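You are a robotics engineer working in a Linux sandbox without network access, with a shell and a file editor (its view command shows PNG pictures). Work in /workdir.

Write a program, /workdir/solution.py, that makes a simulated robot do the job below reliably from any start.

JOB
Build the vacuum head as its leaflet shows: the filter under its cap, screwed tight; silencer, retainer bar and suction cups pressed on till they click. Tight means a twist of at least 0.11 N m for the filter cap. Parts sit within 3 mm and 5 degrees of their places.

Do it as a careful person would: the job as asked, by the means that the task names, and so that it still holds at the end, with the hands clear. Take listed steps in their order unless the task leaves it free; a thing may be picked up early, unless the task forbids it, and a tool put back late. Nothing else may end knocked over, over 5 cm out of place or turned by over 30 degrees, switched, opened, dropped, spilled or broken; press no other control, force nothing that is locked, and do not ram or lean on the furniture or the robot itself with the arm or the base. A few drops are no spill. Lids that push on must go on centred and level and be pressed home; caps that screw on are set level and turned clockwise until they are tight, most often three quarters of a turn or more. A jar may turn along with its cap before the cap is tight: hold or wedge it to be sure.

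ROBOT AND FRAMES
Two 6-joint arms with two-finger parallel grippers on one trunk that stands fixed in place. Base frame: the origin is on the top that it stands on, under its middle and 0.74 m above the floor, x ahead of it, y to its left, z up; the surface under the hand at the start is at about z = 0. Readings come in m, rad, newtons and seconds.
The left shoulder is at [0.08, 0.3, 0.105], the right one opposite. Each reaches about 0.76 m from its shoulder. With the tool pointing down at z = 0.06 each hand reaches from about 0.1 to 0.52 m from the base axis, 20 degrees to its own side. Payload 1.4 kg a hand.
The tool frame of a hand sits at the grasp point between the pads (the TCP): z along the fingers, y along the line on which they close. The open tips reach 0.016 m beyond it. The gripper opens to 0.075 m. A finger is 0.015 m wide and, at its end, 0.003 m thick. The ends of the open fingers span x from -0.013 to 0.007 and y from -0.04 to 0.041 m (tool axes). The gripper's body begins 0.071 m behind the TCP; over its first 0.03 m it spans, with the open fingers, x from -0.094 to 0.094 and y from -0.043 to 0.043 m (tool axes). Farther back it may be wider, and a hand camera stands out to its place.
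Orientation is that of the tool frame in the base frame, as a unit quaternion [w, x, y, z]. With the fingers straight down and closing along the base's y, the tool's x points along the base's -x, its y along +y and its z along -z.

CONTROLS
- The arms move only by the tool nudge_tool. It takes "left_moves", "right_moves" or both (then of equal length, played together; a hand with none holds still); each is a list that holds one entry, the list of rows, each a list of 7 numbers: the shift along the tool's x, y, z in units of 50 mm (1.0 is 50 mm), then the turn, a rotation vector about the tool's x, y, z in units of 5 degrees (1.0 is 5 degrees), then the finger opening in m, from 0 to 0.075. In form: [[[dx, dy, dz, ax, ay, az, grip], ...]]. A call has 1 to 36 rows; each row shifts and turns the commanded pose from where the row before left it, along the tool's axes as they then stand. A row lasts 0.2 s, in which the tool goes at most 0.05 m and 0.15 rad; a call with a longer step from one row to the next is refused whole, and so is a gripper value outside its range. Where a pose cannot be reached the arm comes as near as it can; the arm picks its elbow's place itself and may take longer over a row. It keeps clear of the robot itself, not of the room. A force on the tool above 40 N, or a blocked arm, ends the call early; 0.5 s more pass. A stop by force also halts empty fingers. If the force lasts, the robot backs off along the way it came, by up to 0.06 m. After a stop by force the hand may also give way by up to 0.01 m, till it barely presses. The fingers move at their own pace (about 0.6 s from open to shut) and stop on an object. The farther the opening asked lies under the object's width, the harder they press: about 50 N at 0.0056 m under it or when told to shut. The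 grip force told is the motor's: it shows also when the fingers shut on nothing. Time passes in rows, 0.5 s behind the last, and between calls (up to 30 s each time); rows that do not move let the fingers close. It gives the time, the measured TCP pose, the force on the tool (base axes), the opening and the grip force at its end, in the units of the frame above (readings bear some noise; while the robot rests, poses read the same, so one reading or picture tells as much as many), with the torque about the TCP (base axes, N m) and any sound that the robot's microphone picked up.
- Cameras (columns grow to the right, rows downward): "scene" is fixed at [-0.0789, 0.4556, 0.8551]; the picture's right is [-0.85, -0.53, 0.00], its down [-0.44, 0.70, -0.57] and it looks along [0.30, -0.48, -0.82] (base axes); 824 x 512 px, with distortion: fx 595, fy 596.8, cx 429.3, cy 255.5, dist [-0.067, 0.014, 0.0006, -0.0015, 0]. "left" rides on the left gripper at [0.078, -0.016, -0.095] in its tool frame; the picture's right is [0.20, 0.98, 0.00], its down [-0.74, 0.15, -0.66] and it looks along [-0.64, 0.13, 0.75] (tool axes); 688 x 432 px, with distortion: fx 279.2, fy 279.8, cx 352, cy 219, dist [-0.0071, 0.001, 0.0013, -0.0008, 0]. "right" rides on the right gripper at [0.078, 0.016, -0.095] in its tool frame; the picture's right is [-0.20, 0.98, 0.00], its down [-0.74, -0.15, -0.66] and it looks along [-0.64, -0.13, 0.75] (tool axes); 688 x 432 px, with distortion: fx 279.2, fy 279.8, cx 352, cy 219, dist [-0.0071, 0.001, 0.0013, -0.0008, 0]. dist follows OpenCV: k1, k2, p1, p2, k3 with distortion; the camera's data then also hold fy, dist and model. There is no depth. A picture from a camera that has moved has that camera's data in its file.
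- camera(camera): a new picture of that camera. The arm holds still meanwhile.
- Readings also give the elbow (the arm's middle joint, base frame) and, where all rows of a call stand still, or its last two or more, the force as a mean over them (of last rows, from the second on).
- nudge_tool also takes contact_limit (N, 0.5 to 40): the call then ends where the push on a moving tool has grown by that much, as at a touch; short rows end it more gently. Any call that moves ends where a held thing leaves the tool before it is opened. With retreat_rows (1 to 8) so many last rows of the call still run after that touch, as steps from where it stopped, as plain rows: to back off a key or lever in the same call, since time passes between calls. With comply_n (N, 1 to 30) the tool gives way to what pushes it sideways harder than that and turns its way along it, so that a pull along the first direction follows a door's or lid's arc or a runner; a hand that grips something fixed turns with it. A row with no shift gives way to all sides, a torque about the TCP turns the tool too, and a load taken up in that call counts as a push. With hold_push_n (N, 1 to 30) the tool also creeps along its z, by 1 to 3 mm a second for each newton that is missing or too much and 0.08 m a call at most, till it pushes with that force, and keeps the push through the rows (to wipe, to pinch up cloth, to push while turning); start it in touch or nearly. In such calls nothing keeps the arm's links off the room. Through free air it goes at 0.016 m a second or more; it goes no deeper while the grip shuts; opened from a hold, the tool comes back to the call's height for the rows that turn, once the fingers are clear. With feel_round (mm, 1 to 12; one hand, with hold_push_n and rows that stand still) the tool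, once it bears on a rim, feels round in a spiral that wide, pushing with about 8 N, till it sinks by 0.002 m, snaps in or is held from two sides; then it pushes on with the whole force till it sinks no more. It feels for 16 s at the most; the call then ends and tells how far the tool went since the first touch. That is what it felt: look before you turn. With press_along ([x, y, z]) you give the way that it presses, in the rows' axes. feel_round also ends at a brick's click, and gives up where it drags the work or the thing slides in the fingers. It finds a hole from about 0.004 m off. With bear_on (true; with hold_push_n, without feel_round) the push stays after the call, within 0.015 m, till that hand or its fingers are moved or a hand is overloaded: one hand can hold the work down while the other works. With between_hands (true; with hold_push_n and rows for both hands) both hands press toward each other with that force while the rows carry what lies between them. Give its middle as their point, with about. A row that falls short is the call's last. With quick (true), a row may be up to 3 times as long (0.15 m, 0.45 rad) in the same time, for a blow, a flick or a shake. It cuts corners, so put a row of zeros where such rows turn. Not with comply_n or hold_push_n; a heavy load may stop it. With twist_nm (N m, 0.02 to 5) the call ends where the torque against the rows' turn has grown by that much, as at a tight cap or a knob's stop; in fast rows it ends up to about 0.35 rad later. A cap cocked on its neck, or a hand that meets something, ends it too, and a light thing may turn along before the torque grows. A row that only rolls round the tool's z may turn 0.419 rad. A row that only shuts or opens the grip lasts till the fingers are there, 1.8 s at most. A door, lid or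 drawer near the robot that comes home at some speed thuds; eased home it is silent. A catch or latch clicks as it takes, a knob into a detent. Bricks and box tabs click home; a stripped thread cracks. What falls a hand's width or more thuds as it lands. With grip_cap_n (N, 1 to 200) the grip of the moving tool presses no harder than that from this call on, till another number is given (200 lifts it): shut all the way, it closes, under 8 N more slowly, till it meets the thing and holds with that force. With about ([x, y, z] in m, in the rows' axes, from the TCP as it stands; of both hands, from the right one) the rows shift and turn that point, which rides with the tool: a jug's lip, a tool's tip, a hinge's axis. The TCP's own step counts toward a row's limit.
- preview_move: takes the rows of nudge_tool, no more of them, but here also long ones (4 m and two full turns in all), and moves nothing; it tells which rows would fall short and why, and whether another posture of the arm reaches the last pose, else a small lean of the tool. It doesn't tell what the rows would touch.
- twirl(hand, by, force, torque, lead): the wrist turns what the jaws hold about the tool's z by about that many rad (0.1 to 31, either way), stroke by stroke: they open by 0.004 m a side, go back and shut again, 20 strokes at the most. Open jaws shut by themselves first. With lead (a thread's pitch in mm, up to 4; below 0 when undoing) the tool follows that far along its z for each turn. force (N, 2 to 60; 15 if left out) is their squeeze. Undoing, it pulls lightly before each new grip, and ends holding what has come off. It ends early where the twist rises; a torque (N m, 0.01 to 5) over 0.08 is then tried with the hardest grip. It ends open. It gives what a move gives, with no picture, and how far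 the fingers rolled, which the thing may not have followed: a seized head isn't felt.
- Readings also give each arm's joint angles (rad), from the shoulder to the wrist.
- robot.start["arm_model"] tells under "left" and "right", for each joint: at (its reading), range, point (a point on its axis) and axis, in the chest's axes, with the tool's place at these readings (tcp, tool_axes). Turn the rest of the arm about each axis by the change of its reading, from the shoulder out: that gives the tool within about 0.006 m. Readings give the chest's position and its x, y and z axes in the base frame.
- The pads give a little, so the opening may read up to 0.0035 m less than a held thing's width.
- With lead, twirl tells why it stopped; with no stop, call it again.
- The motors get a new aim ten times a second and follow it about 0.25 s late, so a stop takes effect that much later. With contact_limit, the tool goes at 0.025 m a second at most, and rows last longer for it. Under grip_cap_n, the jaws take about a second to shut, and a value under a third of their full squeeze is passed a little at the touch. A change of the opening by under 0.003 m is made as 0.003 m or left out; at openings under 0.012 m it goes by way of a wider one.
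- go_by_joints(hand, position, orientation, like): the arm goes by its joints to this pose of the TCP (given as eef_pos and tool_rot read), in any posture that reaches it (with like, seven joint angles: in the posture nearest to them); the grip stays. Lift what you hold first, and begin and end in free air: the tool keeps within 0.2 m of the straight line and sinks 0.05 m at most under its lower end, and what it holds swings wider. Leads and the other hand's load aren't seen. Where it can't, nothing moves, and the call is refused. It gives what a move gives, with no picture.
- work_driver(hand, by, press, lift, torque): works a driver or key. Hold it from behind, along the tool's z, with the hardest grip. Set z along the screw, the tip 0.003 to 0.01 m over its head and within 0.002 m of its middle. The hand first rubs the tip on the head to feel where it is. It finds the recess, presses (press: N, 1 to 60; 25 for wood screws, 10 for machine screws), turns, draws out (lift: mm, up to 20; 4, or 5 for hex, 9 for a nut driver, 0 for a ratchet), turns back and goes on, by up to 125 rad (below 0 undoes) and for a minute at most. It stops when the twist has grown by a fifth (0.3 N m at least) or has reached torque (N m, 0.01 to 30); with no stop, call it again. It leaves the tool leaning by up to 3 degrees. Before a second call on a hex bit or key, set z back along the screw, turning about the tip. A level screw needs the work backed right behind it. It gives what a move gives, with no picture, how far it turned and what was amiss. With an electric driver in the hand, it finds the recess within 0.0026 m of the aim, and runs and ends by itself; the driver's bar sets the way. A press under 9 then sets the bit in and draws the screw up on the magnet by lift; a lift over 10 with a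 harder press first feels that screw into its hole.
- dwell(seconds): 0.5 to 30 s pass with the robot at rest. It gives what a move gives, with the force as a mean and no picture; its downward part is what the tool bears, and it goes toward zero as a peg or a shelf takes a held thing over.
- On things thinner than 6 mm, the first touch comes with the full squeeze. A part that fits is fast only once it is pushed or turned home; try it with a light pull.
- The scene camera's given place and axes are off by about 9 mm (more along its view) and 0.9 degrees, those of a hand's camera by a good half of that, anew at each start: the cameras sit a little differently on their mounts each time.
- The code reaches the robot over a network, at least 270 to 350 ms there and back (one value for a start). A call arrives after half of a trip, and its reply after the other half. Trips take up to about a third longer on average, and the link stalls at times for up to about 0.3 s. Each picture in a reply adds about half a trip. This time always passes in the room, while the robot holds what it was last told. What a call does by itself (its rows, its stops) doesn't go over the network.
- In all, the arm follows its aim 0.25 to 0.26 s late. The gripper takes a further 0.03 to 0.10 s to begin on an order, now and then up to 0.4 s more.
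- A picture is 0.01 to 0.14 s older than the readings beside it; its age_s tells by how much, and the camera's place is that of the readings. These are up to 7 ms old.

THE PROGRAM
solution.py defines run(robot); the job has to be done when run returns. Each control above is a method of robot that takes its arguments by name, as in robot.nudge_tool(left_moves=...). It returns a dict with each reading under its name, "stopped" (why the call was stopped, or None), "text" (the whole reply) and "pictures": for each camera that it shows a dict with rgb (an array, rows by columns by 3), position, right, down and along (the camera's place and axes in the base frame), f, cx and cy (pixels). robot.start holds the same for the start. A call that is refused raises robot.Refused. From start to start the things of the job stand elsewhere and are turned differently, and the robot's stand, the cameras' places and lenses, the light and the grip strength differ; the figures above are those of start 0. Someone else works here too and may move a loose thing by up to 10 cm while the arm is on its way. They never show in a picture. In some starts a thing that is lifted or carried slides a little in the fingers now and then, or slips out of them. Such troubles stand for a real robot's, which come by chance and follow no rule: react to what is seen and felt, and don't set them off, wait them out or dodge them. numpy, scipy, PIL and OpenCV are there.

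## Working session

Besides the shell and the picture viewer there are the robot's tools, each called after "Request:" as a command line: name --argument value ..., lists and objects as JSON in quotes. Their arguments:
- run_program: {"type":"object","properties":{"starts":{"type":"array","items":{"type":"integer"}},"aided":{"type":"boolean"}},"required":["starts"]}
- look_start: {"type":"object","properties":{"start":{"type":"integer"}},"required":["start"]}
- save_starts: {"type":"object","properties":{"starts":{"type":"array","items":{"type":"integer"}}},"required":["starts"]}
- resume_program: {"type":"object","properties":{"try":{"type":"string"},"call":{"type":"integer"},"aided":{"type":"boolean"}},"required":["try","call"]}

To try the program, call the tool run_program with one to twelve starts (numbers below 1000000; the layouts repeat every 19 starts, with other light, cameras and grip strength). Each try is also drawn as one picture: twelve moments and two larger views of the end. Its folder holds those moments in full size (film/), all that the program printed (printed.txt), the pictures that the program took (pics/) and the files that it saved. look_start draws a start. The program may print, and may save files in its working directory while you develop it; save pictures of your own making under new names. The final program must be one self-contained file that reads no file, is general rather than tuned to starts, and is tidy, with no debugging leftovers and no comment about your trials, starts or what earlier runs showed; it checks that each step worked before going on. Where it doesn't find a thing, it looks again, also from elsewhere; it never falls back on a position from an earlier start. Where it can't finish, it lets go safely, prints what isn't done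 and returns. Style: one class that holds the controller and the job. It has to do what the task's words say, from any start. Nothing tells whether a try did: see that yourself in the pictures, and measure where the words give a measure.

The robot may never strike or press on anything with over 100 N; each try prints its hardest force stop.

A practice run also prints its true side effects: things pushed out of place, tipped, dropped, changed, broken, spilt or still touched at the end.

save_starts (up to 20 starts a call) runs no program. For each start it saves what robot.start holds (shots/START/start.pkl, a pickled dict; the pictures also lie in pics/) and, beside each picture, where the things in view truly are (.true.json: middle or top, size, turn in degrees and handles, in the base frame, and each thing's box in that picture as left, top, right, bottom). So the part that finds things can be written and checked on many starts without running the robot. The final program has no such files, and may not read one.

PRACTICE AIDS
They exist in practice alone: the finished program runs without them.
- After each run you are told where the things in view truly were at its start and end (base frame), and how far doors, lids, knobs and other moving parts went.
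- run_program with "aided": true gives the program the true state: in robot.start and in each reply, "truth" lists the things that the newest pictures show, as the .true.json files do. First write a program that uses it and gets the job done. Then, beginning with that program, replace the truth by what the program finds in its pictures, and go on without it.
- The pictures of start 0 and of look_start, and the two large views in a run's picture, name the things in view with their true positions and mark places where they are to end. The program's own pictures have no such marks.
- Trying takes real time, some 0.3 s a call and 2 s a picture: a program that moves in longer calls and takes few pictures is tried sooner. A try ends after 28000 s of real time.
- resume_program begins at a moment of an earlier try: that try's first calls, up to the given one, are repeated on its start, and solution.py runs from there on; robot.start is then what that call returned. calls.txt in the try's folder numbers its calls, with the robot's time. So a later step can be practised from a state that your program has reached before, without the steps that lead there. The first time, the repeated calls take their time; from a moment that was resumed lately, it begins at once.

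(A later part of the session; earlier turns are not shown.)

```bash
cd /workdir; cat src/m_ctrl.py; cat src/s_job.py
```

```text
# ---------------------------------------------------------------- the controller and the job

SURVEY = [(0.33, 0.27, 0.15, 0, 3), (0.29, 0.40, 0.17, 50, 10), (0.26, 0.20, 0.17, 90, -10), (0.32, 0.0, 0.17, 70, -10),
          (0.26, 0.04, 0.17, 70, -10), (0.26, 0.08, 0.17, -90, 10), (0.32, 0.16, 0.17, -130, -10),
          (0.29, 0.28, 0.17, -130, -10), (0.29, 0.36, 0.14, -50, -10), (0.35, 0.44, 0.17, -90, -10),
          (0.23, 0.44, 0.17, -90, -10)]  # x, y, z, heading, pitch
SURVEY_BEHIND = [(0.2, 0.52, 0.15, 165, -10), (0.14, 0.54, 0.17, -170, -5), (0.09, 0.56, 0.15, 170, -10),
                 (0.3, 0.54, 0.15, 70, 0), (0.24, 0.13, 0.15, -160, -10), (0.22, 0.04, 0.17, 180, 0)]
SEARCH_SHIFTS = [(0, 0, 0), (0, 0, 0.02), (0, 0, TOP),  # on the table, on the shirts, on the body
                 (-0.14, 0.12, 0), (-0.14, -0.12, 0)]  # in the near corners
CIRCLING = [(15, 0, -90, 0.08), (35, 25, -45, 0.09), (55, 0, 0, 0.1), (35, -25, 45, 0.09), (15, 0, 90, 0.08),
            (20, 0, 0, 0.07), (45, 30, 0, 0.1), (45, -30, 0, 0.1)]  # pitch, swing, roll, distance

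JOINT_SWEEP = np.array([2.5, 2.5, 2.5, 1.5, 1.2, 1])  # how much each joint moves the hand about
STAND_OFF = 0.04
PICK_ROOM, RELEASE_ROOM = 0.012, 0.007
HOVER = 0.004
NEAREST_LEAFLETS = np.array([[-0.85, 0.0, 0.53, 0.357]])  # the hands stay short of this till they have seen them
CAP_TWIST = 0.22  # N m as read, which leaves well over 0.11 after the joints' friction
ATTEMPTS = 14


def shortfall(text):
    """By how many metres a reply says that the arm falls short of a row."""
    return max(map(float, re.findall(r"short by ([\d.]+) m", text)), default=0.0)


def wobbles(views):
    """How unsure the place of each view's camera is."""
    return [0.0002 if view.anchored else 0.001 for view in views]


class VacuumHeadBuilder:
    """Drives both arms, keeps a model of the bench up to date and builds the vacuum head."""

    def __init__(self, robot):
        self.robot = robot
        self.reading = robot.start
        self.random = np.random.default_rng(0)
        self.command = {hand: self.read_pose(hand) for hand in SIDE}
        self.grip = dict.fromkeys(SIDE, FULL_OPENING)
        self.squeeze = dict.fromkeys(SIDE)
        self.held = dict.fromkeys(SIDE)
        self.mount = dict(MOUNT)
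        self.errors = {hand: np.zeros(len(ARM_ERROR_SPREAD)) for hand in SIDE}
        self.snaps = self.setbacks = 0
        self.outdated = True
        self.views, self.sightings, self.body_places = [], [], []
        self.leaflets = NEAREST_LEAFLETS
        self.barred = {hand: [] for hand in SIDE}
        self.boards, self.cloth, self.parts, self.blanks = [], [], [], []

    # ------------------------------------------------------------ state of the arms

    def read_pose(self, hand):
        pose = shift(*self.reading[hand + "_eef_pos"])
        pose[:3, :3] = Rotation.from_quat(np.roll(self.reading[hand + "_tool_rot"], -1)).as_matrix()
        return pose

    def opening(self, hand):
        return self.reading[hand + "_gripper_width"]

    def force(self, hand):
        return np.array(self.reading.get(hand + "_mean force", self.reading[hand + "_ft_force"]), float)

    def corrected(self, hand, pose):
        """The true pose of the tool for a pose as the arm reads it."""
        return true_tool(hand, arm_joints(hand, pose)[0], self.errors[hand])

    def as_read(self, hand, pose):
        """The pose that the arm reads when the tool truly has this one."""
        read = pose
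        for _ in range(4):
            read = read @ inverse(self.corrected(hand, read)) @ pose
        return read

    def tool(self, hand):
        """Where the tool was last sent."""
        return self.corrected(hand, self.command[hand])

    def felt_tool(self, hand):
        """Where the tool has got to by the readings."""
        return self.corrected(hand, self.read_pose(hand))

    def slack(self, hand, poses):
        """How far the joints stay inside their ranges at true poses; less than nothing near barred poses."""
        near = poses @ inverse(self.corrected(hand, poses)) @ poses
        slack = np.minimum(arm_joints(hand, near)[1], arm_joints(hand, poses)[1] + 0.15)
        for pose in self.barred[hand]:
            slack = np.where(np.linalg.norm((poses - pose) * [1, 1, 1, 25], axis=(-2, -1)) < 0.8, -1.0, slack)
        return slack

    @property
    def body(self):
        return self.body_places[-1]

    @property
    def in_hand(self):
        return self.held["left"] or self.held["right"]

    # ------------------------------------------------------------ keeping clear

    @property
    def leeway(self):
        """How far a hand that holds a part may seem to overlap its surroundings; grows when a step keeps failing."""
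        return MM * np.clip(self.setbacks - 1, 0, 3)

    def part_pose(self, part):
        if part.hand:
            return self.tool(part.hand) @ part.pose
        return self.body @ part.pose if part.mounted else part.pose

    def obstacles(self, without=(), give=0.0):
        """The things on the bench, as solids and balls; give lets the hand nearer to the leaflets and into cloth."""
        solids = [np.array([[0.0, 0.0, 1.0, 0.0]]), self.leaflets + [0, 0, 0, min(give, 0.005) - 0.003],
                  *[solid + [0, 0, 0, give] for solid in self.cloth]]
        balls = [FIXTURES]
        if self.body_places:
            solids += [placed(self.body, solid) for solid in BODY_SOLIDS]
        for board in self.boards:
            solids += [placed(board.pose, solid) for solid in board.kind.solids]
            balls.append(move_balls(board.pose, board.kind.balls))
        balls += [move_balls(self.part_pose(part), part.kind.balls) for part in self.parts
                  if not part.hand and not any(part is other for other in without)]
        return Record(solids=solids, balls=np.vstack(balls))

    def clearance(self, hand, poses, opening, bench, load=None, other=None):
        """For a stack of tool poses, the least gap from the hand and its load to the bench and the other arm."""
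        shape = hand_shape(hand, round(opening / MM))
        rounded = shape.camera if load is None else np.vstack([shape.camera, load])
        gaps = []
        for chunk in np.array_split(poses, len(poses) // 100 + 1):
            edges, balls = move_balls(chunk, shape.edges), move_balls(chunk, rounded)
            links = link_balls(hand, arm_joints(hand, chunk)[0])
            found = [solid_gap(np.concatenate([edges, balls, links], 1), bench.solids), ball_gap(balls, bench.balls),
                     solid_gap(move_balls(inverse(chunk), bench.balls), shape.solids)]
            if other is not None:
                found += [ball_gap(np.concatenate([balls, links], 1), other) - 0.012,
                          solid_gap(move_balls(inverse(chunk), other), shape.solids) - 0.012]
            gaps.append(np.min(found, 0))
        return np.concatenate(gaps)

    def load_balls(self, hand):
        part = self.held[hand]
        return None if part is None else move_balls(part.pose, part.kind.balls)

    def other_balls(self, hand, tools=None):
        """Balls round the other arm and its load, where it is or with its tool at each of these poses."""
        other, balls = OTHER[hand], []
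        shape, load = hand_shape(other, round(self.opening(other) / MM)), self.load_balls(other)
        carried = np.vstack([shape.edges, shape.camera] + ([] if load is None else [load]))
        for tool in [self.tool(other)] if tools is None else tools:
            balls += [move_balls(tool, carried), link_balls(other, arm_joints(other, tool)[0])]
        return np.vstack(balls)

    def routes(self, hand, goal):
        """Yields free ways to the goal by up to two stops, as stacks of tool poses, the short and low ones first."""
        bench, load, other = self.obstacles(), self.load_balls(hand), self.other_balls(hand)
        ends = np.array([self.tool(hand), goal])
        stops, end_slack = arm_joints(hand, ends)[0], self.slack(hand, ends)
        end_gaps = self.clearance(hand, ends, self.opening(hand), bench, load, other)

        def free(joints):
            poses = arm_frames(hand, joints)[-1]
            away = np.abs(joints[:, None] - stops[:2]).max(2)
            needed = np.minimum((end_gaps - 0.002 + 0.06 * away).min(1), 0.018)
            return ((self.clearance(hand, poses, self.opening(hand), bench, load, other) >= needed)
                    & (self.slack(hand, poses) > np.minimum(end_slack[0] + away[:, 0], 0) - 0.015))

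        @lru_cache(None)
        def leg(first, second):
            count = int(np.abs((stops[second] - stops[first]) * JOINT_SWEEP).max() / 0.06) + 2
            joints = np.linspace(stops[first], stops[second], count)[1:]
            return joints if free(joints[::-4]).all() and free(joints).all() else None

        if end_gaps[1] < -0.008 or end_slack[1] < -0.015:
            return
        if leg(0, 1) is not None:
            yield arm_frames(hand, leg(0, 1))[-1]
        detours = self.detours(hand, *stops)
        stops = np.vstack([stops, detours[free(detours)]])
        heights = arm_frames(hand, stops)[-1][2:, 2, 3] * (4 if load is None else 25)
        lengths = np.linalg.norm((stops[:, None] - stops) * JOINT_SWEEP, axis=2)
        costs = lengths[0, 2:, None] + lengths[2:, 2:] + lengths[2:, 1] + np.maximum(heights[:, None], heights)
        pairs = (pair for pair in (np.c_[np.unravel_index(costs.argsort(None), costs.shape)] + 2).tolist()
                 if leg(0, pair[0]) is not None and leg(pair[1], 1) is not None)
        for rank, (first, second) in enumerate(pairs):
            if np.sqrt(rank).is_integer() and leg(first, second) is not None:
                yield arm_frames(hand, np.vstack([leg(0, first), leg(first, second), leg(second, 1)]))[-1]

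    def detours(self, hand, start, end, count=300):
        """Random postures above and round the straight way between two postures, most of them near its ends."""
        share, size = self.random.uniform([-0.7, 0.1], [1.7, 1], (count, 2)).T
        east, north, up, back = size * self.random.uniform([-0.08, -0.08, 0, 0], [0.08, 0.08, 0.16, 0.06], (count, 4)).T
        poses = arm_frames(hand, start + np.outer(np.clip(share, 0, 1), end - start))[-1]
        joints = arm_joints(hand, shift(east, north, up) @ poses @ shift(z=-back))[0]
        return np.clip(joints + self.random.normal(0, 0.2 * size, (6, count)).T, JOINT_LOW + 0.08, JOINT_HIGH - 0.08)

    def allowed(self, hand, poses):
        """Asks the robot whether the arm can follow true poses; bars a pose at which it would meet its body."""
        poses = poses[np.linspace(len(poses) - 1, 0, min(len(poses), 36)).astype(int)[::-1]]
        text = self.robot.preview_move(**self.moves(hand, self.as_read(hand, poses), self.grip[hand]))["text"]
        clash = re.search(r"row (\d+): the arm would meet the robot's body", text)
        if clash:
            self.barred[hand].append(poses[int(clash[1]) - 1])
        return "would meet" not in text and shortfall(text) < 0.004

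    # ------------------------------------------------------------ moving

    def take_reply(self, reply):
        self.reading = reply
        sounds = " ".join(re.findall(r"^heard.*", reply["text"], re.MULTILINE))
        self.snaps += ("snap" in sounds or "click" in sounds) - ("pop" in sounds)
        return reply

    def moves(self, hand, targets, opening):
        """The rows that lead through poses as the arm reads them."""
        poses = np.concatenate([[self.command[hand]], targets])
        steps = to_step(inverse(poses[:-1]) @ poses[1:]) / np.repeat([0.05, 5 * DEG], 3)
        return {hand + "_moves": [np.c_[steps, np.full(len(steps), opening)].tolist()]}

    def send(self, hand, targets, **options):
        """Moves through poses as the arm reads them, one row each; tells whether it was stopped on the way."""
        for first in range(0, len(targets), 36):
            chunk = targets[first:first + 36]
            reply = self.take_reply(self.robot.nudge_tool(**self.moves(hand, chunk, self.grip[hand]), **options))
            stopped = bool(reply["stopped"]) or shortfall(reply["text"]) > 0.004
            self.command[hand] = self.read_pose(hand) if stopped else chunk[-1]
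            if stopped:
                return True
        return False

    def follow(self, hand, poses, stride=0.04, rest=1, ending=(), **options):
        """Moves along true poses in rows of at most stride metres, then rests for some rows."""
        targets, last = [], self.command[hand]
        fine = []
        for target in self.as_read(hand, np.asarray(poses)):
            fine += list(between(fine[-1] if fine else last, target, 1 + int(4 * row_size(
                fine[-1] if fine else last, target, stride))))
        for here, following in zip(fine, fine[1:]):
            if row_size(last, following, stride) > 1:
                targets.append(here)
                last = here
        targets += [fine[-1], *ending]
        return self.send(hand, np.array(targets + targets[-1:] * rest), **options)

    def slide(self, hand, goal, stride=0.012, **options):
        """Moves straight to a true pose."""
        return self.follow(hand, between(self.tool(hand), goal, 4), stride, **options)

    def travel(self, hand, goal, onward=()):
        """Moves to a true pose round whatever is in the way, if the arm can then go onward; tells whether it did."""
        ways = (way for way in islice(self.routes(hand, goal), 3) if self.allowed(hand, np.array([*way, *onward])))
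        way = next(ways, None)
        if way is None or self.follow(hand, way, ending=self.swing_in(hand, goal)):
            return False
        self.keep_step(hand)
        return True

    def keep_step(self, hand):
        """Draws the record of the command toward the reading of a free hand, as the robot's aim drifts under load."""
        self.command[hand] = between(self.command[hand], self.read_pose(hand), 2)[0]

    def swing_in(self, hand, goal):
        """The rows that end a move with the first joint turning one way, which takes up its play."""
        pivot = shift(SHOULDER[0], SHOULDER[1] * SIDE[hand])
        swings = turn("z", np.array([-0.012, -0.012, -0.006, 0]))
        return list(pivot @ swings @ inverse(pivot) @ self.as_read(hand, goal))

    def set_grip(self, hand, opening, squeeze=None):
        options = {} if squeeze in (None, self.squeeze[hand]) else {"grip_cap_n": squeeze}
        self.squeeze[hand] = squeeze or self.squeeze[hand]
        self.grip[hand] = min(opening, FULL_OPENING)
        self.send(hand, np.array([self.command[hand]] * 2), **options)

    # ------------------------------------------------------------ looking and calibrating

    def photograph(self, hand):
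        view = make_view(self.robot.camera(camera=hand)["pictures"][hand])
        view.hand, view.opening = hand, self.opening(hand)
        view.joints = arm_joints(hand, view.pose @ inverse(MOUNT[hand]))[0]
< truncated lines 283-329 >
...iew)
        settled = sum(sighting.hand == view.hand for sighting in self.sightings) >= 4
        if settled:
            fit = fit_outline([view], body_outline, self.body, [0.004] * 3 + [0.015] * 3, (4, 3, 2, 2))
            if fit.quality > 0.65:
                return fit
        start = slide_onto_edges(view, body_outline, self.body, 12 if settled else 36)
        return fit_outline([view], body_outline, self.body, [0.012] * 3 + [0.05] * 3, (9, 6, 4, 3, 2, 2), start)

    def search_body(self, view):
        """Seeks the body anywhere in a view."""
        fits = [fit_outline([view], body_outline, shift(z=z) @ guess, [0.012] * 3 + [0.06] * 3, (12, 9, 6, 4, 3, 2))
                for guess in body_guesses(view) for z in (0, -0.012, 0.012)]
        return max(fits, key=lambda fit: fit.quality * (fit.count > 150), default=NO_FIT)

    def note_sighting(self, view, fit):
        """Keeps a good fit of the body as a measurement for the calibration."""
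        if fit.quality < 0.65 or fit.count < 90:
            return False
        relative = inverse(view.pose) @ fit.pose
        lever = inverse(fit.pose) @ view.tool[:, 3]
        carry = np.eye(6)
        carry[:3, 3:] = -np.cross(lever[:3], np.eye(3))
        covariance = (np.linalg.inv(fit.information + np.eye(6))
                      + carry @ np.diag(np.repeat([0.0004, 0.002], 3) ** 2) @ carry.T)
        self.sightings.append(Record(hand=view.hand, joints=view.joints, relative=relative,
                                     place=len(self.body_places) - 1,
                                     whiten=np.linalg.cholesky(np.linalg.inv(covariance)).T))
        return True

    def calibrate(self):
        """Solves for the errors of both arms and the place of the body from all sightings."""
        size = len(ARM_ERROR_SPREAD)
        groups = [(k, hand, [s for s in self.sightings if s.hand == hand]) for k, hand in enumerate(SIDE)]
        groups = [(k, hand, np.array([s.joints for s in seen]), inverse(np.array([s.relative for s in seen])),
                   np.array([s.whiten for s in seen]), [s.place for s in seen]) for k, hand, seen in groups if seen]

        def bodies(x):
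            east, north, yaw = x[2 * size:].reshape(-1, 3).T * 0.01
            return np.array(self.body_places) @ shift(east, north) @ turn("z", yaw)

        def misfits(x):
            found = []
            for k, hand, joints, measured, whiten, places in groups:
                cameras = true_tool(hand, joints, x[k * size:(k + 1) * size] * ARM_ERROR_SPREAD) @ self.mount[hand]
                found.append(np.einsum("nij,nj->ni", whiten, to_step(measured @ inverse(cameras) @ bodies(x)[places])))
            return np.vstack(found)

        x = np.r_[np.concatenate([self.errors[hand] / ARM_ERROR_SPREAD for hand in SIDE]),
                  np.zeros(3 * len(self.body_places))]
        prior = np.r_[np.ones(2 * size), np.full(3 * len(self.body_places), 1e-4)]
        for _ in range(2):
            misfit = misfits(x)
            slopes = np.stack([(misfits(x + 1e-4 * step) - misfit) / 1e-4 for step in np.eye(len(x))], -1)
            weights = np.ones(len(misfit))
            for _ in range(4):
                weighted = slopes * weights[:, None, None]
                step = -np.linalg.solve(np.einsum("nij,nik->jk", weighted, slopes) + np.diag(prior),
                                        np.einsum("nij,ni->j", weighted, misfit) + prior * x)
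                weights = 1 / (1 + ((misfit + slopes @ step) ** 2).sum(1) / 25)
            x = x + step
        self.body_places = list(bodies(x))
        for k, hand in enumerate(SIDE):
            self.errors[hand] = x[k * size:(k + 1) * size] * ARM_ERROR_SPREAD
        for view in self.views:
            self.locate(view)


    # ------------------------------------------------------------ seating

    def insert(self, part, step, tool):
        """Lowers a held part onto its mate till it rests there."""
        hand, watcher = part.hand, OTHER[part.hand]
        self.park(watcher)
        above, depth = shift(z=step.entry + 3 * HOVER) @ tool, step.entry + HOVER
        self.go(hand, above, [tool])
        self.set_grip(watcher, FULL_OPENING)
        hands = [hand] + [watcher] * self.watch(watcher, part, [above, tool, tool @ shift(z=-STAND_OFF)])
        for attempt in range(12):
            aside = step.play * np.sqrt(attempt) * np.array([np.cos(2.4 * attempt), np.sin(2.4 * attempt)])
            pose = self.line_up(part, shift(*aside, depth) @ self.body @ step.seat, depth, hands)
            start = self.tool(hand)
            if self.lower(hand, pose[2, 3] - step.seat[2, 3] - step.rest) < step.caught or self.is_fast(part):
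                return
            self.slide(hand, start, 0.005)
            self.keep_step(hand)
        require(False, "it does not go into its place")

    def lower(self, hand, depth):
        """Lowers the hand in short stages till its load bears on something; gives what is left of the depth."""
        start, felt, unloaded = self.tool(hand), self.felt_tool(hand)[2, 3], self.force(hand)[2]
        for stage in np.arange(0.003, depth + 0.006, 0.003):
            self.slide(hand, shift(z=-stage) @ start, 0.002, rest=2)
            sunk = felt - self.felt_tool(hand)[2, 3]
            if stage - sunk > 0.003 or self.force(hand)[2] > unloaded + (5 if depth - sunk > 0.003 else 2.5):
                return depth - sunk
        return 0.0

    def push(self, part):
        """Pushes a held part straight down, harder and harder, till it snaps home; then eases off where it is."""
        hand = part.hand
        self.set_grip(hand, 0.0, 1.5 * part.kind.squeeze)
        start, felt, heard = self.command[hand], self.felt_tool(hand)[2, 3], self.snaps
        joints = arm_joints(hand, start)[0]
        nudged = arm_frames(hand, joints + 1e-5 * np.eye(6))[-1]
        lever = (nudged @ part.pose - start @ part.pose)[:, 2, 3] / 1e-5
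        sunk = 0.0
        for target in arm_frames(hand, joints - np.outer(range(6, 50, 4), lever / JOINT_STIFFNESS))[-1]:
            if (self.snaps > heard or sunk > 0.0085 or self.force(hand)[2] > 30 or arm_joints(hand, target)[1] < -0.03
                    or not self.allowed(hand, self.corrected(hand, target[None]))):
                break
            stopped = self.send(hand, np.array([*between(self.command[hand], target, 2), target, target]))
            sunk = felt - self.felt_tool(hand)[2, 3]
            if stopped:
                break
        home = self.snaps > heard
        eased = shift(z=-np.clip(sunk - 0.0015, 0, 0.012) if home else 0.003) @ start
        self.send(hand, np.array([*between(self.command[hand], eased, 8), eased, eased]))
        if not home:
            self.lower(hand, max(sunk, 0.003))

    def is_fast(self, part):
        """Whether a part has been heard to snap home, and not to pop off again."""
        return self.snaps > part.earlier_snaps

    def regrip(self, part):
        """Takes a fresh hold, from above, of a part that rests on its mate."""
        pose, grasps = self.part_pose(part), part.kind.grasps
        choices = [(hand, *self.grasp_scores(hand, part, pose, 0.0, RELEASE_ROOM)) for hand in SIDE]
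        choices = [(hand, tools, scores - 3 * tools[..., 2, 2] + self.random.uniform(0, 0.3, scores.shape))
                   for hand, tools, scores in choices]
        hand, tools, scores = max(choices, key=lambda choice: choice[2].max())
        require(np.isfinite(scores.max()), "no hand can take hold of it")
        best = np.unravel_index(scores.argmax(), scores.shape)
        tool, width = tools[best], grasps.widths[best[1]]
        self.park(OTHER[hand])
        self.set_grip(hand, width + RELEASE_ROOM)
        self.go(hand, tool @ shift(z=-STAND_OFF), [tool])
        error = shift(*(self.tool(hand) - self.anchored_views([hand])[0].tool)[:3, 3])
        require(self.take(hand, part, error @ tool, inverse(pose) @ tool, width), "the fingers did not get hold of it")

    def let_go(self, part, step):
        """Leaves a held part on its seat."""
        self.back_off(part.hand, max(self.opening(part.hand), part.width) + RELEASE_ROOM)
        part.hand, part.mounted, part.step = None, True, step
        part.pose = shift(z=0.0 if self.is_fast(part) else step.rest) @ step.seat

    def choose_stroke(self, cap, opening):
        """The hand that can turn the cap farthest in one go, and its poses in steps of 5 degrees."""
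        collar, strokes = self.body @ shift(*COLLAR, 0.098), []
        for hand, tilt in product(SIDE, range(-30, 31, 10)):
            tools = (collar @ turn("z", np.arange(720, 0, -5) * DEG) @ hand_pose((0, 0, 0), 0.0, tilt * DEG)
                     @ shift(0.001, 0, -0.003))
            free = self.slack(hand, np.array([tools, tools @ shift(z=-STAND_OFF)])).min(0) > 0.02
            free[free] = self.clearance(hand, tools[free], opening, self.obstacles([cap])) > 0.006
            runs = np.flatnonzero(np.diff(np.r_[0, free, 0])).reshape(-1, 2)
            strokes += [(min(end - first, 36) - abs(tilt) / 5, hand, tools[first:end][:42])
                        for first, end in runs if end - first > 4]
        require(strokes, "no hand can turn it")
        return max(strokes, key=lambda choice: choice[0])[1:]

    def screw_on(self, cap):
        """Turns the cap clockwise, stroke by stroke, till it resists, and tightens it; tells whether it got tight."""
        opening = 2 * CAP.radius + PICK_ROOM
        hand, stroke = self.choose_stroke(cap, opening)
        self.park(OTHER[hand])
        self.set_grip(hand, opening)
        self.go(hand, stroke[0] @ shift(z=-STAND_OFF), stroke[::3])
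        stroke = shift(*(self.tool(hand) - self.anchored_views([hand])[0].tool)[:3, 3]) @ stroke
        resisted = tight = False
        for strokes in range(20):
            self.slide(hand, stroke[0], 0.006)
            self.set_grip(hand, 0.0, CAP.squeeze + strokes // 2)
            if not CAP.radius < self.opening(hand) < 2 * CAP.radius + 0.004:
                break
            tight = resisted and self.tighten(hand, stroke)
            if tight:
                break
            resisted = not resisted and self.follow(hand, stroke, 0.016, twist_nm=0.17)
            reached = np.linalg.norm(stroke - self.tool(hand), axis=(1, 2)).argmin()
            self.set_grip(hand, opening)
            stroke = shift(z=-0.001 * reached / 72) @ stroke
            self.follow(hand, stroke[reached::-1], 0.022)
            self.keep_step(hand)
        self.back_off(hand, opening)
        return tight

    def tighten(self, hand, stroke):
        """Creeps on till the cap bears the full twist, as a stop by torque would jerk it loose again."""
        twists = [0.0]
        for tool in between(stroke[0], stroke[4], 28):
            self.slide(hand, tool, rest=2)
            twists.append(self.reading[hand + "_ft_torque"][2])
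            if min(twists[-2:]) > CAP_TWIST:
                return True
        return False

    def seat_offset(self, part, step, views):
        """How far above its seat the views show a part that stands straight there; None if they don't."""
        seat, seen = self.body @ step.seat, [self.part_view(view, part) for view in views]
        spread = [0.0007, 0.0007, 0.003, 0.02, 0.02, 0.01]
        fit = max((fit_part(seen, part.kind, shift(z=rise) @ seat, seat, spread, wobbles(views), (5, 4, 3, 2, 2))
                   for rise in np.arange(0, step.entry, 0.005)), key=lambda fit: fit.quality)
        if fit.quality < 0.45 or angle_between(fit.pose[:3, 2], UP) > 6 * DEG:
            return None
        return fit.pose[2, 3] - seat[2, 3]

    def check_seat(self, part, step):
        """Gives how far above its seat a part stands; gives it up for lost if two good looks don't show it there."""
        misses = 0
        for look in range(3):
            near = [hand for hand in SIDE if np.linalg.norm((self.tool(hand) - self.part_pose(part))[:3, 3]) < 0.25]
            views = self.anchored_views([hand for hand in SIDE if (hand in near and look == 0)
                                         or self.watch(hand, part, [self.tool(OTHER[hand])]) or hand in near])
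            offset = self.seat_offset(part, step, views)
            expected = part.pose[2, 3] - step.seat[2, 3]
            if offset is not None and offset < (expected + 0.0025 if look == 0 else step.rest + 0.005):
                return offset
            misses += any(view.anchored for view in views)
            if misses == 2:
                self.forget(part)
                break
        self.outdated = True
        require(False, "it does not show in its place")

    # ------------------------------------------------------------ the job

    def mount_part(self, step):
        """Does what is still to do of a step."""
        if self.outdated:
            self.survey()
        part = next((part for part in self.parts if part.step is step), None)
        if not part:
            part, tool = self.fetch(step)
            part.earlier_snaps = self.snaps
            self.insert(part, step, tool)
            if step.snaps and not self.is_fast(part):
                self.push(part)
            self.let_go(part, step)
        offset = self.check_seat(part, step)
        if step.snaps and (offset > 0.003 or not self.is_fast(part)):
            self.regrip(part)
            self.push(part)
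            self.let_go(part, step)
            self.check_seat(part, step)
            require(self.is_fast(part), "it has not clicked home")
        if step.kind is CAP:
            require(self.screw_on(part), "it is not tight")
            require(self.check_seat(part, step) < 0.003, "it has not screwed down")
        part.pose = step.seat

    def carry_out(self, step):
        """Tries a step again and again; tells whether it got done."""
        fumbles = 0
        for self.setbacks in range(ATTEMPTS):
            if self.setbacks % 5 == 0:
                self.barred = {hand: [] for hand in SIDE}
            try:
                if fumbles >= 3:
                    self.set_down(self.in_hand)
                self.mount_part(step)
                return True
            except (RuntimeError, ValueError, self.robot.Refused) as setback:
                print(f"{step.kind.name}: {setback}")
                fumbles = fumbles + 1 if self.in_hand else 0
        return False

    def build(self):
        """Builds the vacuum head, clears the hands and tells what is left undone."""
        for hand in SIDE:
            self.slide(hand, hand_pose((0.34, 0.3 * SIDE[hand], 0.15), 0.0, 5 * DEG), 0.03)
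        undone = list(dropwhile(self.carry_out, STEPS))
        with suppress(RuntimeError, self.robot.Refused):
            if self.in_hand:
                self.set_down(self.in_hand)
        for hand in SIDE:
            self.park(hand)
        print("Not done: " + ", ".join(step.kind.name for step in undone) if undone else "The vacuum head is built.")


def run(robot):
    VacuumHeadBuilder(robot).build()
```

```bash
cd /workdir; sed -n 275,335p src/m_ctrl.py; cp vh.py tmp/vh_034.py; bash lg.sh 034_start201 200 | tail -150
```

```text
        self.send(hand, np.array([self.command[hand]] * 2), **options)

    # ------------------------------------------------------------ looking and calibrating

    def photograph(self, hand):
        view = make_view(self.robot.camera(camera=hand)["pictures"][hand])
        view.hand, view.opening = hand, self.opening(hand)
        view.joints = arm_joints(hand, view.pose @ inverse(MOUNT[hand]))[0]
        view.other = self.command[OTHER[hand]], self.opening(OTHER[hand])
        view.fix, view.anchored = np.eye(4), False
        self.locate(view)
        return view

    def locate(self, view):
        """Brings a view's camera pose and the hands that block it in line with the calibration."""
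        view.tool = true_tool(view.hand, view.joints, self.errors[view.hand]) @ view.fix
        view.pose = view.tool @ self.mount[view.hand]
        other = OTHER[view.hand]
        other_tool = self.corrected(other, view.other[0])
        view.hands = [placed(view.tool, solid) - [0, 0, 0, 0.001]
                      for solid in hand_shape(view.hand, round(view.opening / MM)).solids[:5]]
        view.hands += [placed(other_tool, solid) - [0, 0, 0, 0.002]
                       for solid in hand_shape(other, round(view.other[1] / MM)).solids]
        view.blockers = view.hands

    def part_solids(self, without=None):
        return [placed(self.part_pose(part), solid) for part in self.parts if part is not without
                for solid in part.kind.solids]

    def screens(self, without=None):
        """The things on the bench that may hide something, apart from the body and one part."""
        boards = [placed(board.pose, solid) for board in self.boards for solid in board.kind.solids]
        return self.part_solids(without) + [solid + [0, 0, 0, 0.002] for solid in boards + self.cloth]

    def part_view(self, view, part=None):
        """The view with all that may hide a part among its blockers."""
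        body = [placed(self.body, solid) + [0, 0, 0, 0.0005] for solid in BODY_SOLIDS[1:]]
        return changed(view, blockers=view.hands + self.screens(part) + body)

    def body_view(self, view):
        """The view with all that may hide the body among its blockers."""
        return changed(view, blockers=view.hands + self.screens())

    def fit_mount(self, hand, views):
        """Finds how the camera sits on the hand from the outline of the fingers."""
        fixed = [changed(view, pose=MOUNT[hand], blockers=[]) for view in views]
        outline, guess = finger_outline(views[0].opening), np.eye(4)
        starts = [guess] + [slide_onto_edges(view, outline, guess, 30) for view in fixed[:3]]
        fits = [fit_outline(fixed, outline, guess, [0.006] * 3 + [0.005] * 3, (16, 10, 6, 4, 3, 2, 2), start)
                for start in starts]
        self.mount[hand] = inverse(max(fits, key=lambda fit: fit.quality).pose) @ MOUNT[hand]

    def track_body(self, view):
        """Fits the body in a view, starting from where it is thought to be."""
        view = self.body_view(view)
        settled = sum(sighting.hand == view.hand for sighting in self.sightings) >= 4
        if settled:
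            fit = fit_outline([view], body_outline, self.body, [0.004] * 3 + [0.015] * 3, (4, 3, 2, 2))
            if fit.quality > 0.65:
                return fit
        start = slide_onto_edges(view, body_outline, self.body, 12 if settled else 36)
    held 2 [True, True] d [ 0.3  0.  -1.1] ang 0.4 q0.82/108 at [-12.  -29.  104.7] true [-12.4 -28.9 104. ] tilt 0
    lined 1 [True, True] q0.81/109 miss [0.  0.5 0.5] at [-13.8 -30.6  96. ] true [-14.  -31.5  95. ] tilt 1
      -> -0.0005
  seat offset 0.0000 [True, True] q ['q0.85/130', 'q0.86/130', 'q0.32/146'] true [-14.  -31.5  76. ] tilt 0
=== step 5 stem call 393
  #393 t766 cpu92 pick stem left T[-2  0 39] 0.0120 0.0120
    take left True w 10.7 of 12.0 N 29.3 err [-0.7  0.6 -0.2] tilt 16 h 39 q0.92/86
    held 2 [True, True] d [ 2.6  0.  -1.4] ang 0.2 q0.79/113 at [ 12.8 -30.5 104.3] true [ 12.9 -31.  104. ] tilt 2
    lined 3 [True, True] q0.85/112 miss [-0.4 -0.   0.2] at [ 13.9 -30.8  95.6] true [ 12.9 -31.   95. ] tilt 1
      -> -0.0012
  seat offset -0.0002 [True, True] q ['q0.91/135', 'q0.86/132', 'q0.35/136'] true [ 13.8 -31.3  76. ] tilt 0
=== step 6 stem call 431
  #431 t828 cpu97 pick stem left T[  0 -10  32] 0.0120 0.0120
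    #439 !! [] stopped in row 5 (left hand): the force on the tool changed by as much as was asked; the commanded pose now lies on the row's line, as far along as the tool got
    take left False w 23.7 of 12.0 N 0.0 err [ -0.5   1.1 -44.4] tilt 3 h 38 q0.76/99
    SETBACK the fingers did not get hold of it
  SETBACK the fingers did not get hold of it
  #441 t847 cpu98 survey
    #511 t948 cpu99 find_body L22
    map 2 2 bar cup cup cup cup tem
  #511 t948 cpu120 pick stem left T[  0 -10  28] 0.0120 0.0120
    take left True w 15.4 of 12.0 N 32.9 err [ 0.4  0.3 -0.5] tilt 5 h 35 q0.80/99
    SETBACK it has shifted in the fingers
  SETBACK it has shifted in the fingers
    lined 1 [True, True] q0.82/96 miss [-0.4 -0.1  0.7] at [ 41.7 -31.3  96.1] true [ 40.5 -31.7  96. ] tilt 2
      -> -0.0007
  seat offset -0.0008 [True, True] q ['q0.82/78', 'q0.75/88', 'q0.32/111'] true [ 41.5 -32.   76. ] tilt 0
=== step 7 retainer bar call 552
  #552 t1044 cpu126 pick retainer bar left T[ 2  0 18] 0.0320 0.0120
    take left True w 31.4 of 32.0 N 41.8 err [-0.5  0.2 -0.1] tilt 15 h 34 q1.00/137
    held 2 [True, True] d [ 2.5 -0.   0.9] ang 0.5 q0.96/157 at [  4.1 -29.6 120.3] true [  3.9 -29.8 120. ] tilt 0
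    lined 3 [True, True] q0.94/160 miss [-0.2  0.2 -0.9] at [ -0.1 -30.8 111.6] true [ -0.5 -30.8 111. ] tilt 1
      -> -0.0004
  #592 t1120 cpu131 push retainer bar
    #599 !! ['heard: snap'] None
  seat offset 0.0002 [True, True] q ['q0.93/173', 'q0.92/173', 'q0.87/189', 'q0.40/173', 'q0.35/190', 'q0.33/183', 'q0.36/174'] true [ -0.7 -31.8  75. ] tilt 0
=== step 8 suction cup call 604
  #604 t1133 cpu134 pick suction cup right T[-2 -1 24] 0.0208 0.0120
    take right True w 19.5 of 20.8 N 17.6 err [ 0.6 -0.2 -0.4] tilt 15 h 32 q1.00/51
    lined 2 [True, True] q0.99/71 miss [ 0.2 -0.1 -0.2] at [-41.8 -31.2 118.8] true [-42.7 -30.6 119. ] tilt 1
      -> 0.0019
  #629 t1187 cpu140 push suction cup
    #638 !! ['heard: snap'] None
  seat offset -0.0003 [True, True] q ['q0.98/115', 'q0.34/118'] true [-42.7 -30.6 107. ] tilt 0
=== step 9 suction cup call 643
  #643 t1202 cpu142 pick suction cup left T[-2  1 24] 0.0208 0.0120
    take left True w 14.6 of 20.8 N 16.0 err [ 0.  -0.7  0.1] tilt 15 h 24 q1.00/54
    lined 4 [True, True] q0.83/60 miss [-0.5  0.2  0.1] at [-14.4 -30.7 119.1] true [-15.  -31.3 119. ] tilt 1
      -> 0.0001
  #675 t1258 cpu147 push suction cup
      -> 0.0088
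  seat offset 0.0001 [True, True] q ['q0.75/107', 'q0.73/107'] true [-15.  -31.3 107. ] tilt 1
  #694 t1279 cpu147 regrip suction cup
    take left True w 19.8 of 20.8 N 15.3 err [-0.6 -0.1 -0.1] tilt 15 h 123 q0.73/107
  #703 t1294 cpu148 push suction cup
      -> 0.0080
  seat offset 0.0002 [True, True] q ['q0.96/114', 'q0.31/120'] true [-15.  -31.3 108. ] tilt 1
  SETBACK it has not clicked home
  seat offset 0.0002 [True, True] q ['q0.96/114', 'q0.33/120'] true [-15.  -31.3 108. ] tilt 1
  #731 t1327 cpu149 regrip suction cup
    take left True w 19.5 of 20.8 N 15.6 err [-0.9 -0.6 -1.1] tilt 15 h 120 q0.33/120
  #740 t1343 cpu150 push suction cup
      -> 0.0083
  seat offset -0.0003 [True, True] q ['q0.96/112', 'q0.35/116'] true [-15.  -31.3 107. ] tilt 1
  SETBACK it has not clicked home
  seat offset -0.0003 [True, True] q ['q0.99/112', 'q0.41/116'] true [-15.  -31.3 107. ] tilt 1
  #768 t1375 cpu152 regrip suction cup
    take left True w 19.8 of 20.8 N 15.5 err [ 0.2  0.4 -0.2] tilt 15 h 122 q0.41/116
  #777 t1392 cpu152 push suction cup
      -> 0.0088
  seat offset -0.0002 [True, True] q ['q0.95/75', 'q0.96/75'] true [-14.8 -30.3 107. ] tilt 1
  SETBACK it has not clicked home
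  seat offset -0.0002 [True, True] q ['q0.95/75', 'q0.95/75'] true [-14.8 -30.3 107. ] tilt 1
  #804 t1422 cpu154 regrip suction cup
    take left True w 19.8 of 20.8 N 15.6 err [-0.   0.2  0.3] tilt 15 h 124 q0.95/75
  #813 t1438 cpu155 push suction cup
      -> 0.0089
  seat offset -0.0001 [True, True] q ['q0.86/115', 'q0.46/119'] true [-13.8 -30.6 107. ] tilt 0
  SETBACK it has not clicked home
  seat offset -0.0001 [True, True] q ['q0.93/116', 'q0.42/120'] true [-13.8 -30.6 107. ] tilt 0
  #840 t1469 cpu156 regrip suction cup
    take left True w 19.4 of 20.8 N 15.8 err [-0.5  0.8  0.1] tilt 15 h 127 q0.42/120
  #849 t1485 cpu157 push suction cup
      -> 0.0078
  seat offset -0.0003 [True, True] q ['q0.91/106', 'q0.33/111'] true [-15.  -31.3 107. ] tilt 1
  SETBACK it has not clicked home
  seat offset -0.0003 [True, True] q ['q0.90/106', 'q0.32/111'] true [-15.  -31.3 107. ] tilt 1
  #877 t1517 cpu158 regrip suction cup
    take left True w 19.7 of 20.8 N 14.2 err [-0.1  0.6 -0. ] tilt 15 h 120 q0.32/111
  #886 t1533 cpu159 push suction cup
      -> 0.0083
  seat offset -0.0003 [True, True] q ['q0.88/100', 'q0.31/105'] true [-14.8 -30.3 107. ] tilt 1
  SETBACK it has not clicked home
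  seat offset -0.0003 [True, True] q ['q0.88/99', 'q0.31/105'] true [-14.8 -30.3 107. ] tilt 1
  #913 t1563 cpu160 regrip suction cup
    take left True w 19.8 of 20.8 N 15.7 err [-0.1  1.3 -0.1] tilt 15 h 122 q0.31/105
  #922 t1579 cpu161 push suction cup
      -> 0.0091
  seat offset -0.0003 [True, True] q ['q0.91/111', 'q0.30/112'] true [-13.8 -30.6 107. ] tilt 0
  SETBACK it has not clicked home
  seat offset -0.0003 [True, True] q ['q0.91/109', 'q0.33/112'] true [-13.8 -30.6 107. ] tilt 0
  #949 t1609 cpu162 regrip suction cup
    take left True w 19.5 of 20.8 N 14.3 err [-0.3  1.4  0.3] tilt 15 h 123 q0.33/112
  #958 t1625 cpu163 push suction cup
      -> 0.0081
  seat offset -0.0004 [True, True] q ['q0.81/101', 'q0.37/104'] true [-13.8 -30.6 107. ] tilt 1
  SETBACK it has not clicked home
  seat offset -0.0004 [True, True] q ['q0.81/101', 'q0.32/104'] true [-13.8 -30.6 107. ] tilt 1
  #986 t1660 cpu165 regrip suction cup
    take left True w 19.5 of 20.8 N 15.4 err [-0.8  0.8 -0. ] tilt 15 h 123 q0.32/104
  #995 t1678 cpu166 push suction cup
      -> 0.0087
  seat offset -0.0009 [True, True] q ['q0.83/101', 'q0.51/106'] true [-13.8 -30.6 107. ] tilt 0
  SETBACK it has not clicked home
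  seat offset -0.0010 [True, True] q ['q0.83/101', 'q0.57/107'] true [-13.8 -30.6 107. ] tilt 0
  #1022 t1708 cpu167 regrip suction cup
    take left True w 19.8 of 20.8 N 14.0 err [-0.5  0.8 -0.4] tilt 15 h 123 q0.57/107
  #1031 t1725 cpu168 push suction cup
      -> 0.0072
  seat offset 0.0001 [True, True] q ['q0.96/107', 'q0.42/113'] true [-13.8 -30.6 107. ] tilt 0
  SETBACK it has not clicked home
  seat offset 0.0001 [True, True] q ['q0.95/106', 'q0.88/110'] true [-13.8 -30.6 107. ] tilt 0
  #1057 t1755 cpu170 regrip suction cup
    take left True w 19.8 of 20.8 N 15.7 err [-0.2  0.1  0.4] tilt 15 h 122 q0.88/110
  #1066 t1772 cpu170 push suction cup
      -> 0.0089
  seat offset 0.0001 [True, True] q ['q0.97/117', 'q0.35/122'] true [-14.8 -30.3 107. ] tilt 0
  SETBACK it has not clicked home
  seat offset 0.0002 [True, True] q ['q0.98/117', 'q0.62/117'] true [-14.8 -30.3 107. ] tilt 0
  #1093 t1802 cpu172 regrip suction cup
    take left True w 19.7 of 20.8 N 15.1 err [0.1 1.3 0. ] tilt 15 h 123 q0.62/117
  #1102 t1818 cpu172 push suction cup
      -> 0.0093
  seat offset -0.0003 [True, True] q ['q0.79/103', 'q0.74/101'] true [-13.8 -30.6 107. ] tilt 0
  SETBACK it has not clicked home
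  seat offset -0.0003 [True, True] q ['q0.82/103', 'q0.82/100'] true [-13.8 -30.6 107. ] tilt 0
  #1129 t1849 cpu174 regrip suction cup
    take left True w 19.5 of 20.8 N 14.9 err [0.3 1.  0.2] tilt 15 h 115 q0.82/100
  #1138 t1865 cpu174 push suction cup
      -> 0.0078
  seat offset -0.0001 [True, True] q ['q0.98/106', 'q0.31/110'] true [-13.8 -30.6 107. ] tilt 1
  SETBACK it has not clicked home
  seat offset -0.0001 [True, True] q ['q0.99/106', 'q0.33/112'] true [-13.8 -30.6 107. ] tilt 1
  #1166 t1897 cpu176 regrip suction cup
    take left True w 19.4 of 20.8 N 16.2 err [0.1 1.  0.9] tilt 15 h 124 q0.33/112
  #1175 t1913 cpu176 push suction cup
      -> 0.0086
  seat offset -0.0003 [True, True] q ['q0.73/108', 'q0.35/110'] true [-13.8 -30.6 107. ] tilt 0
  SETBACK it has not clicked home
END calls 1204 t 1959.1 cpu 177.913667876
```

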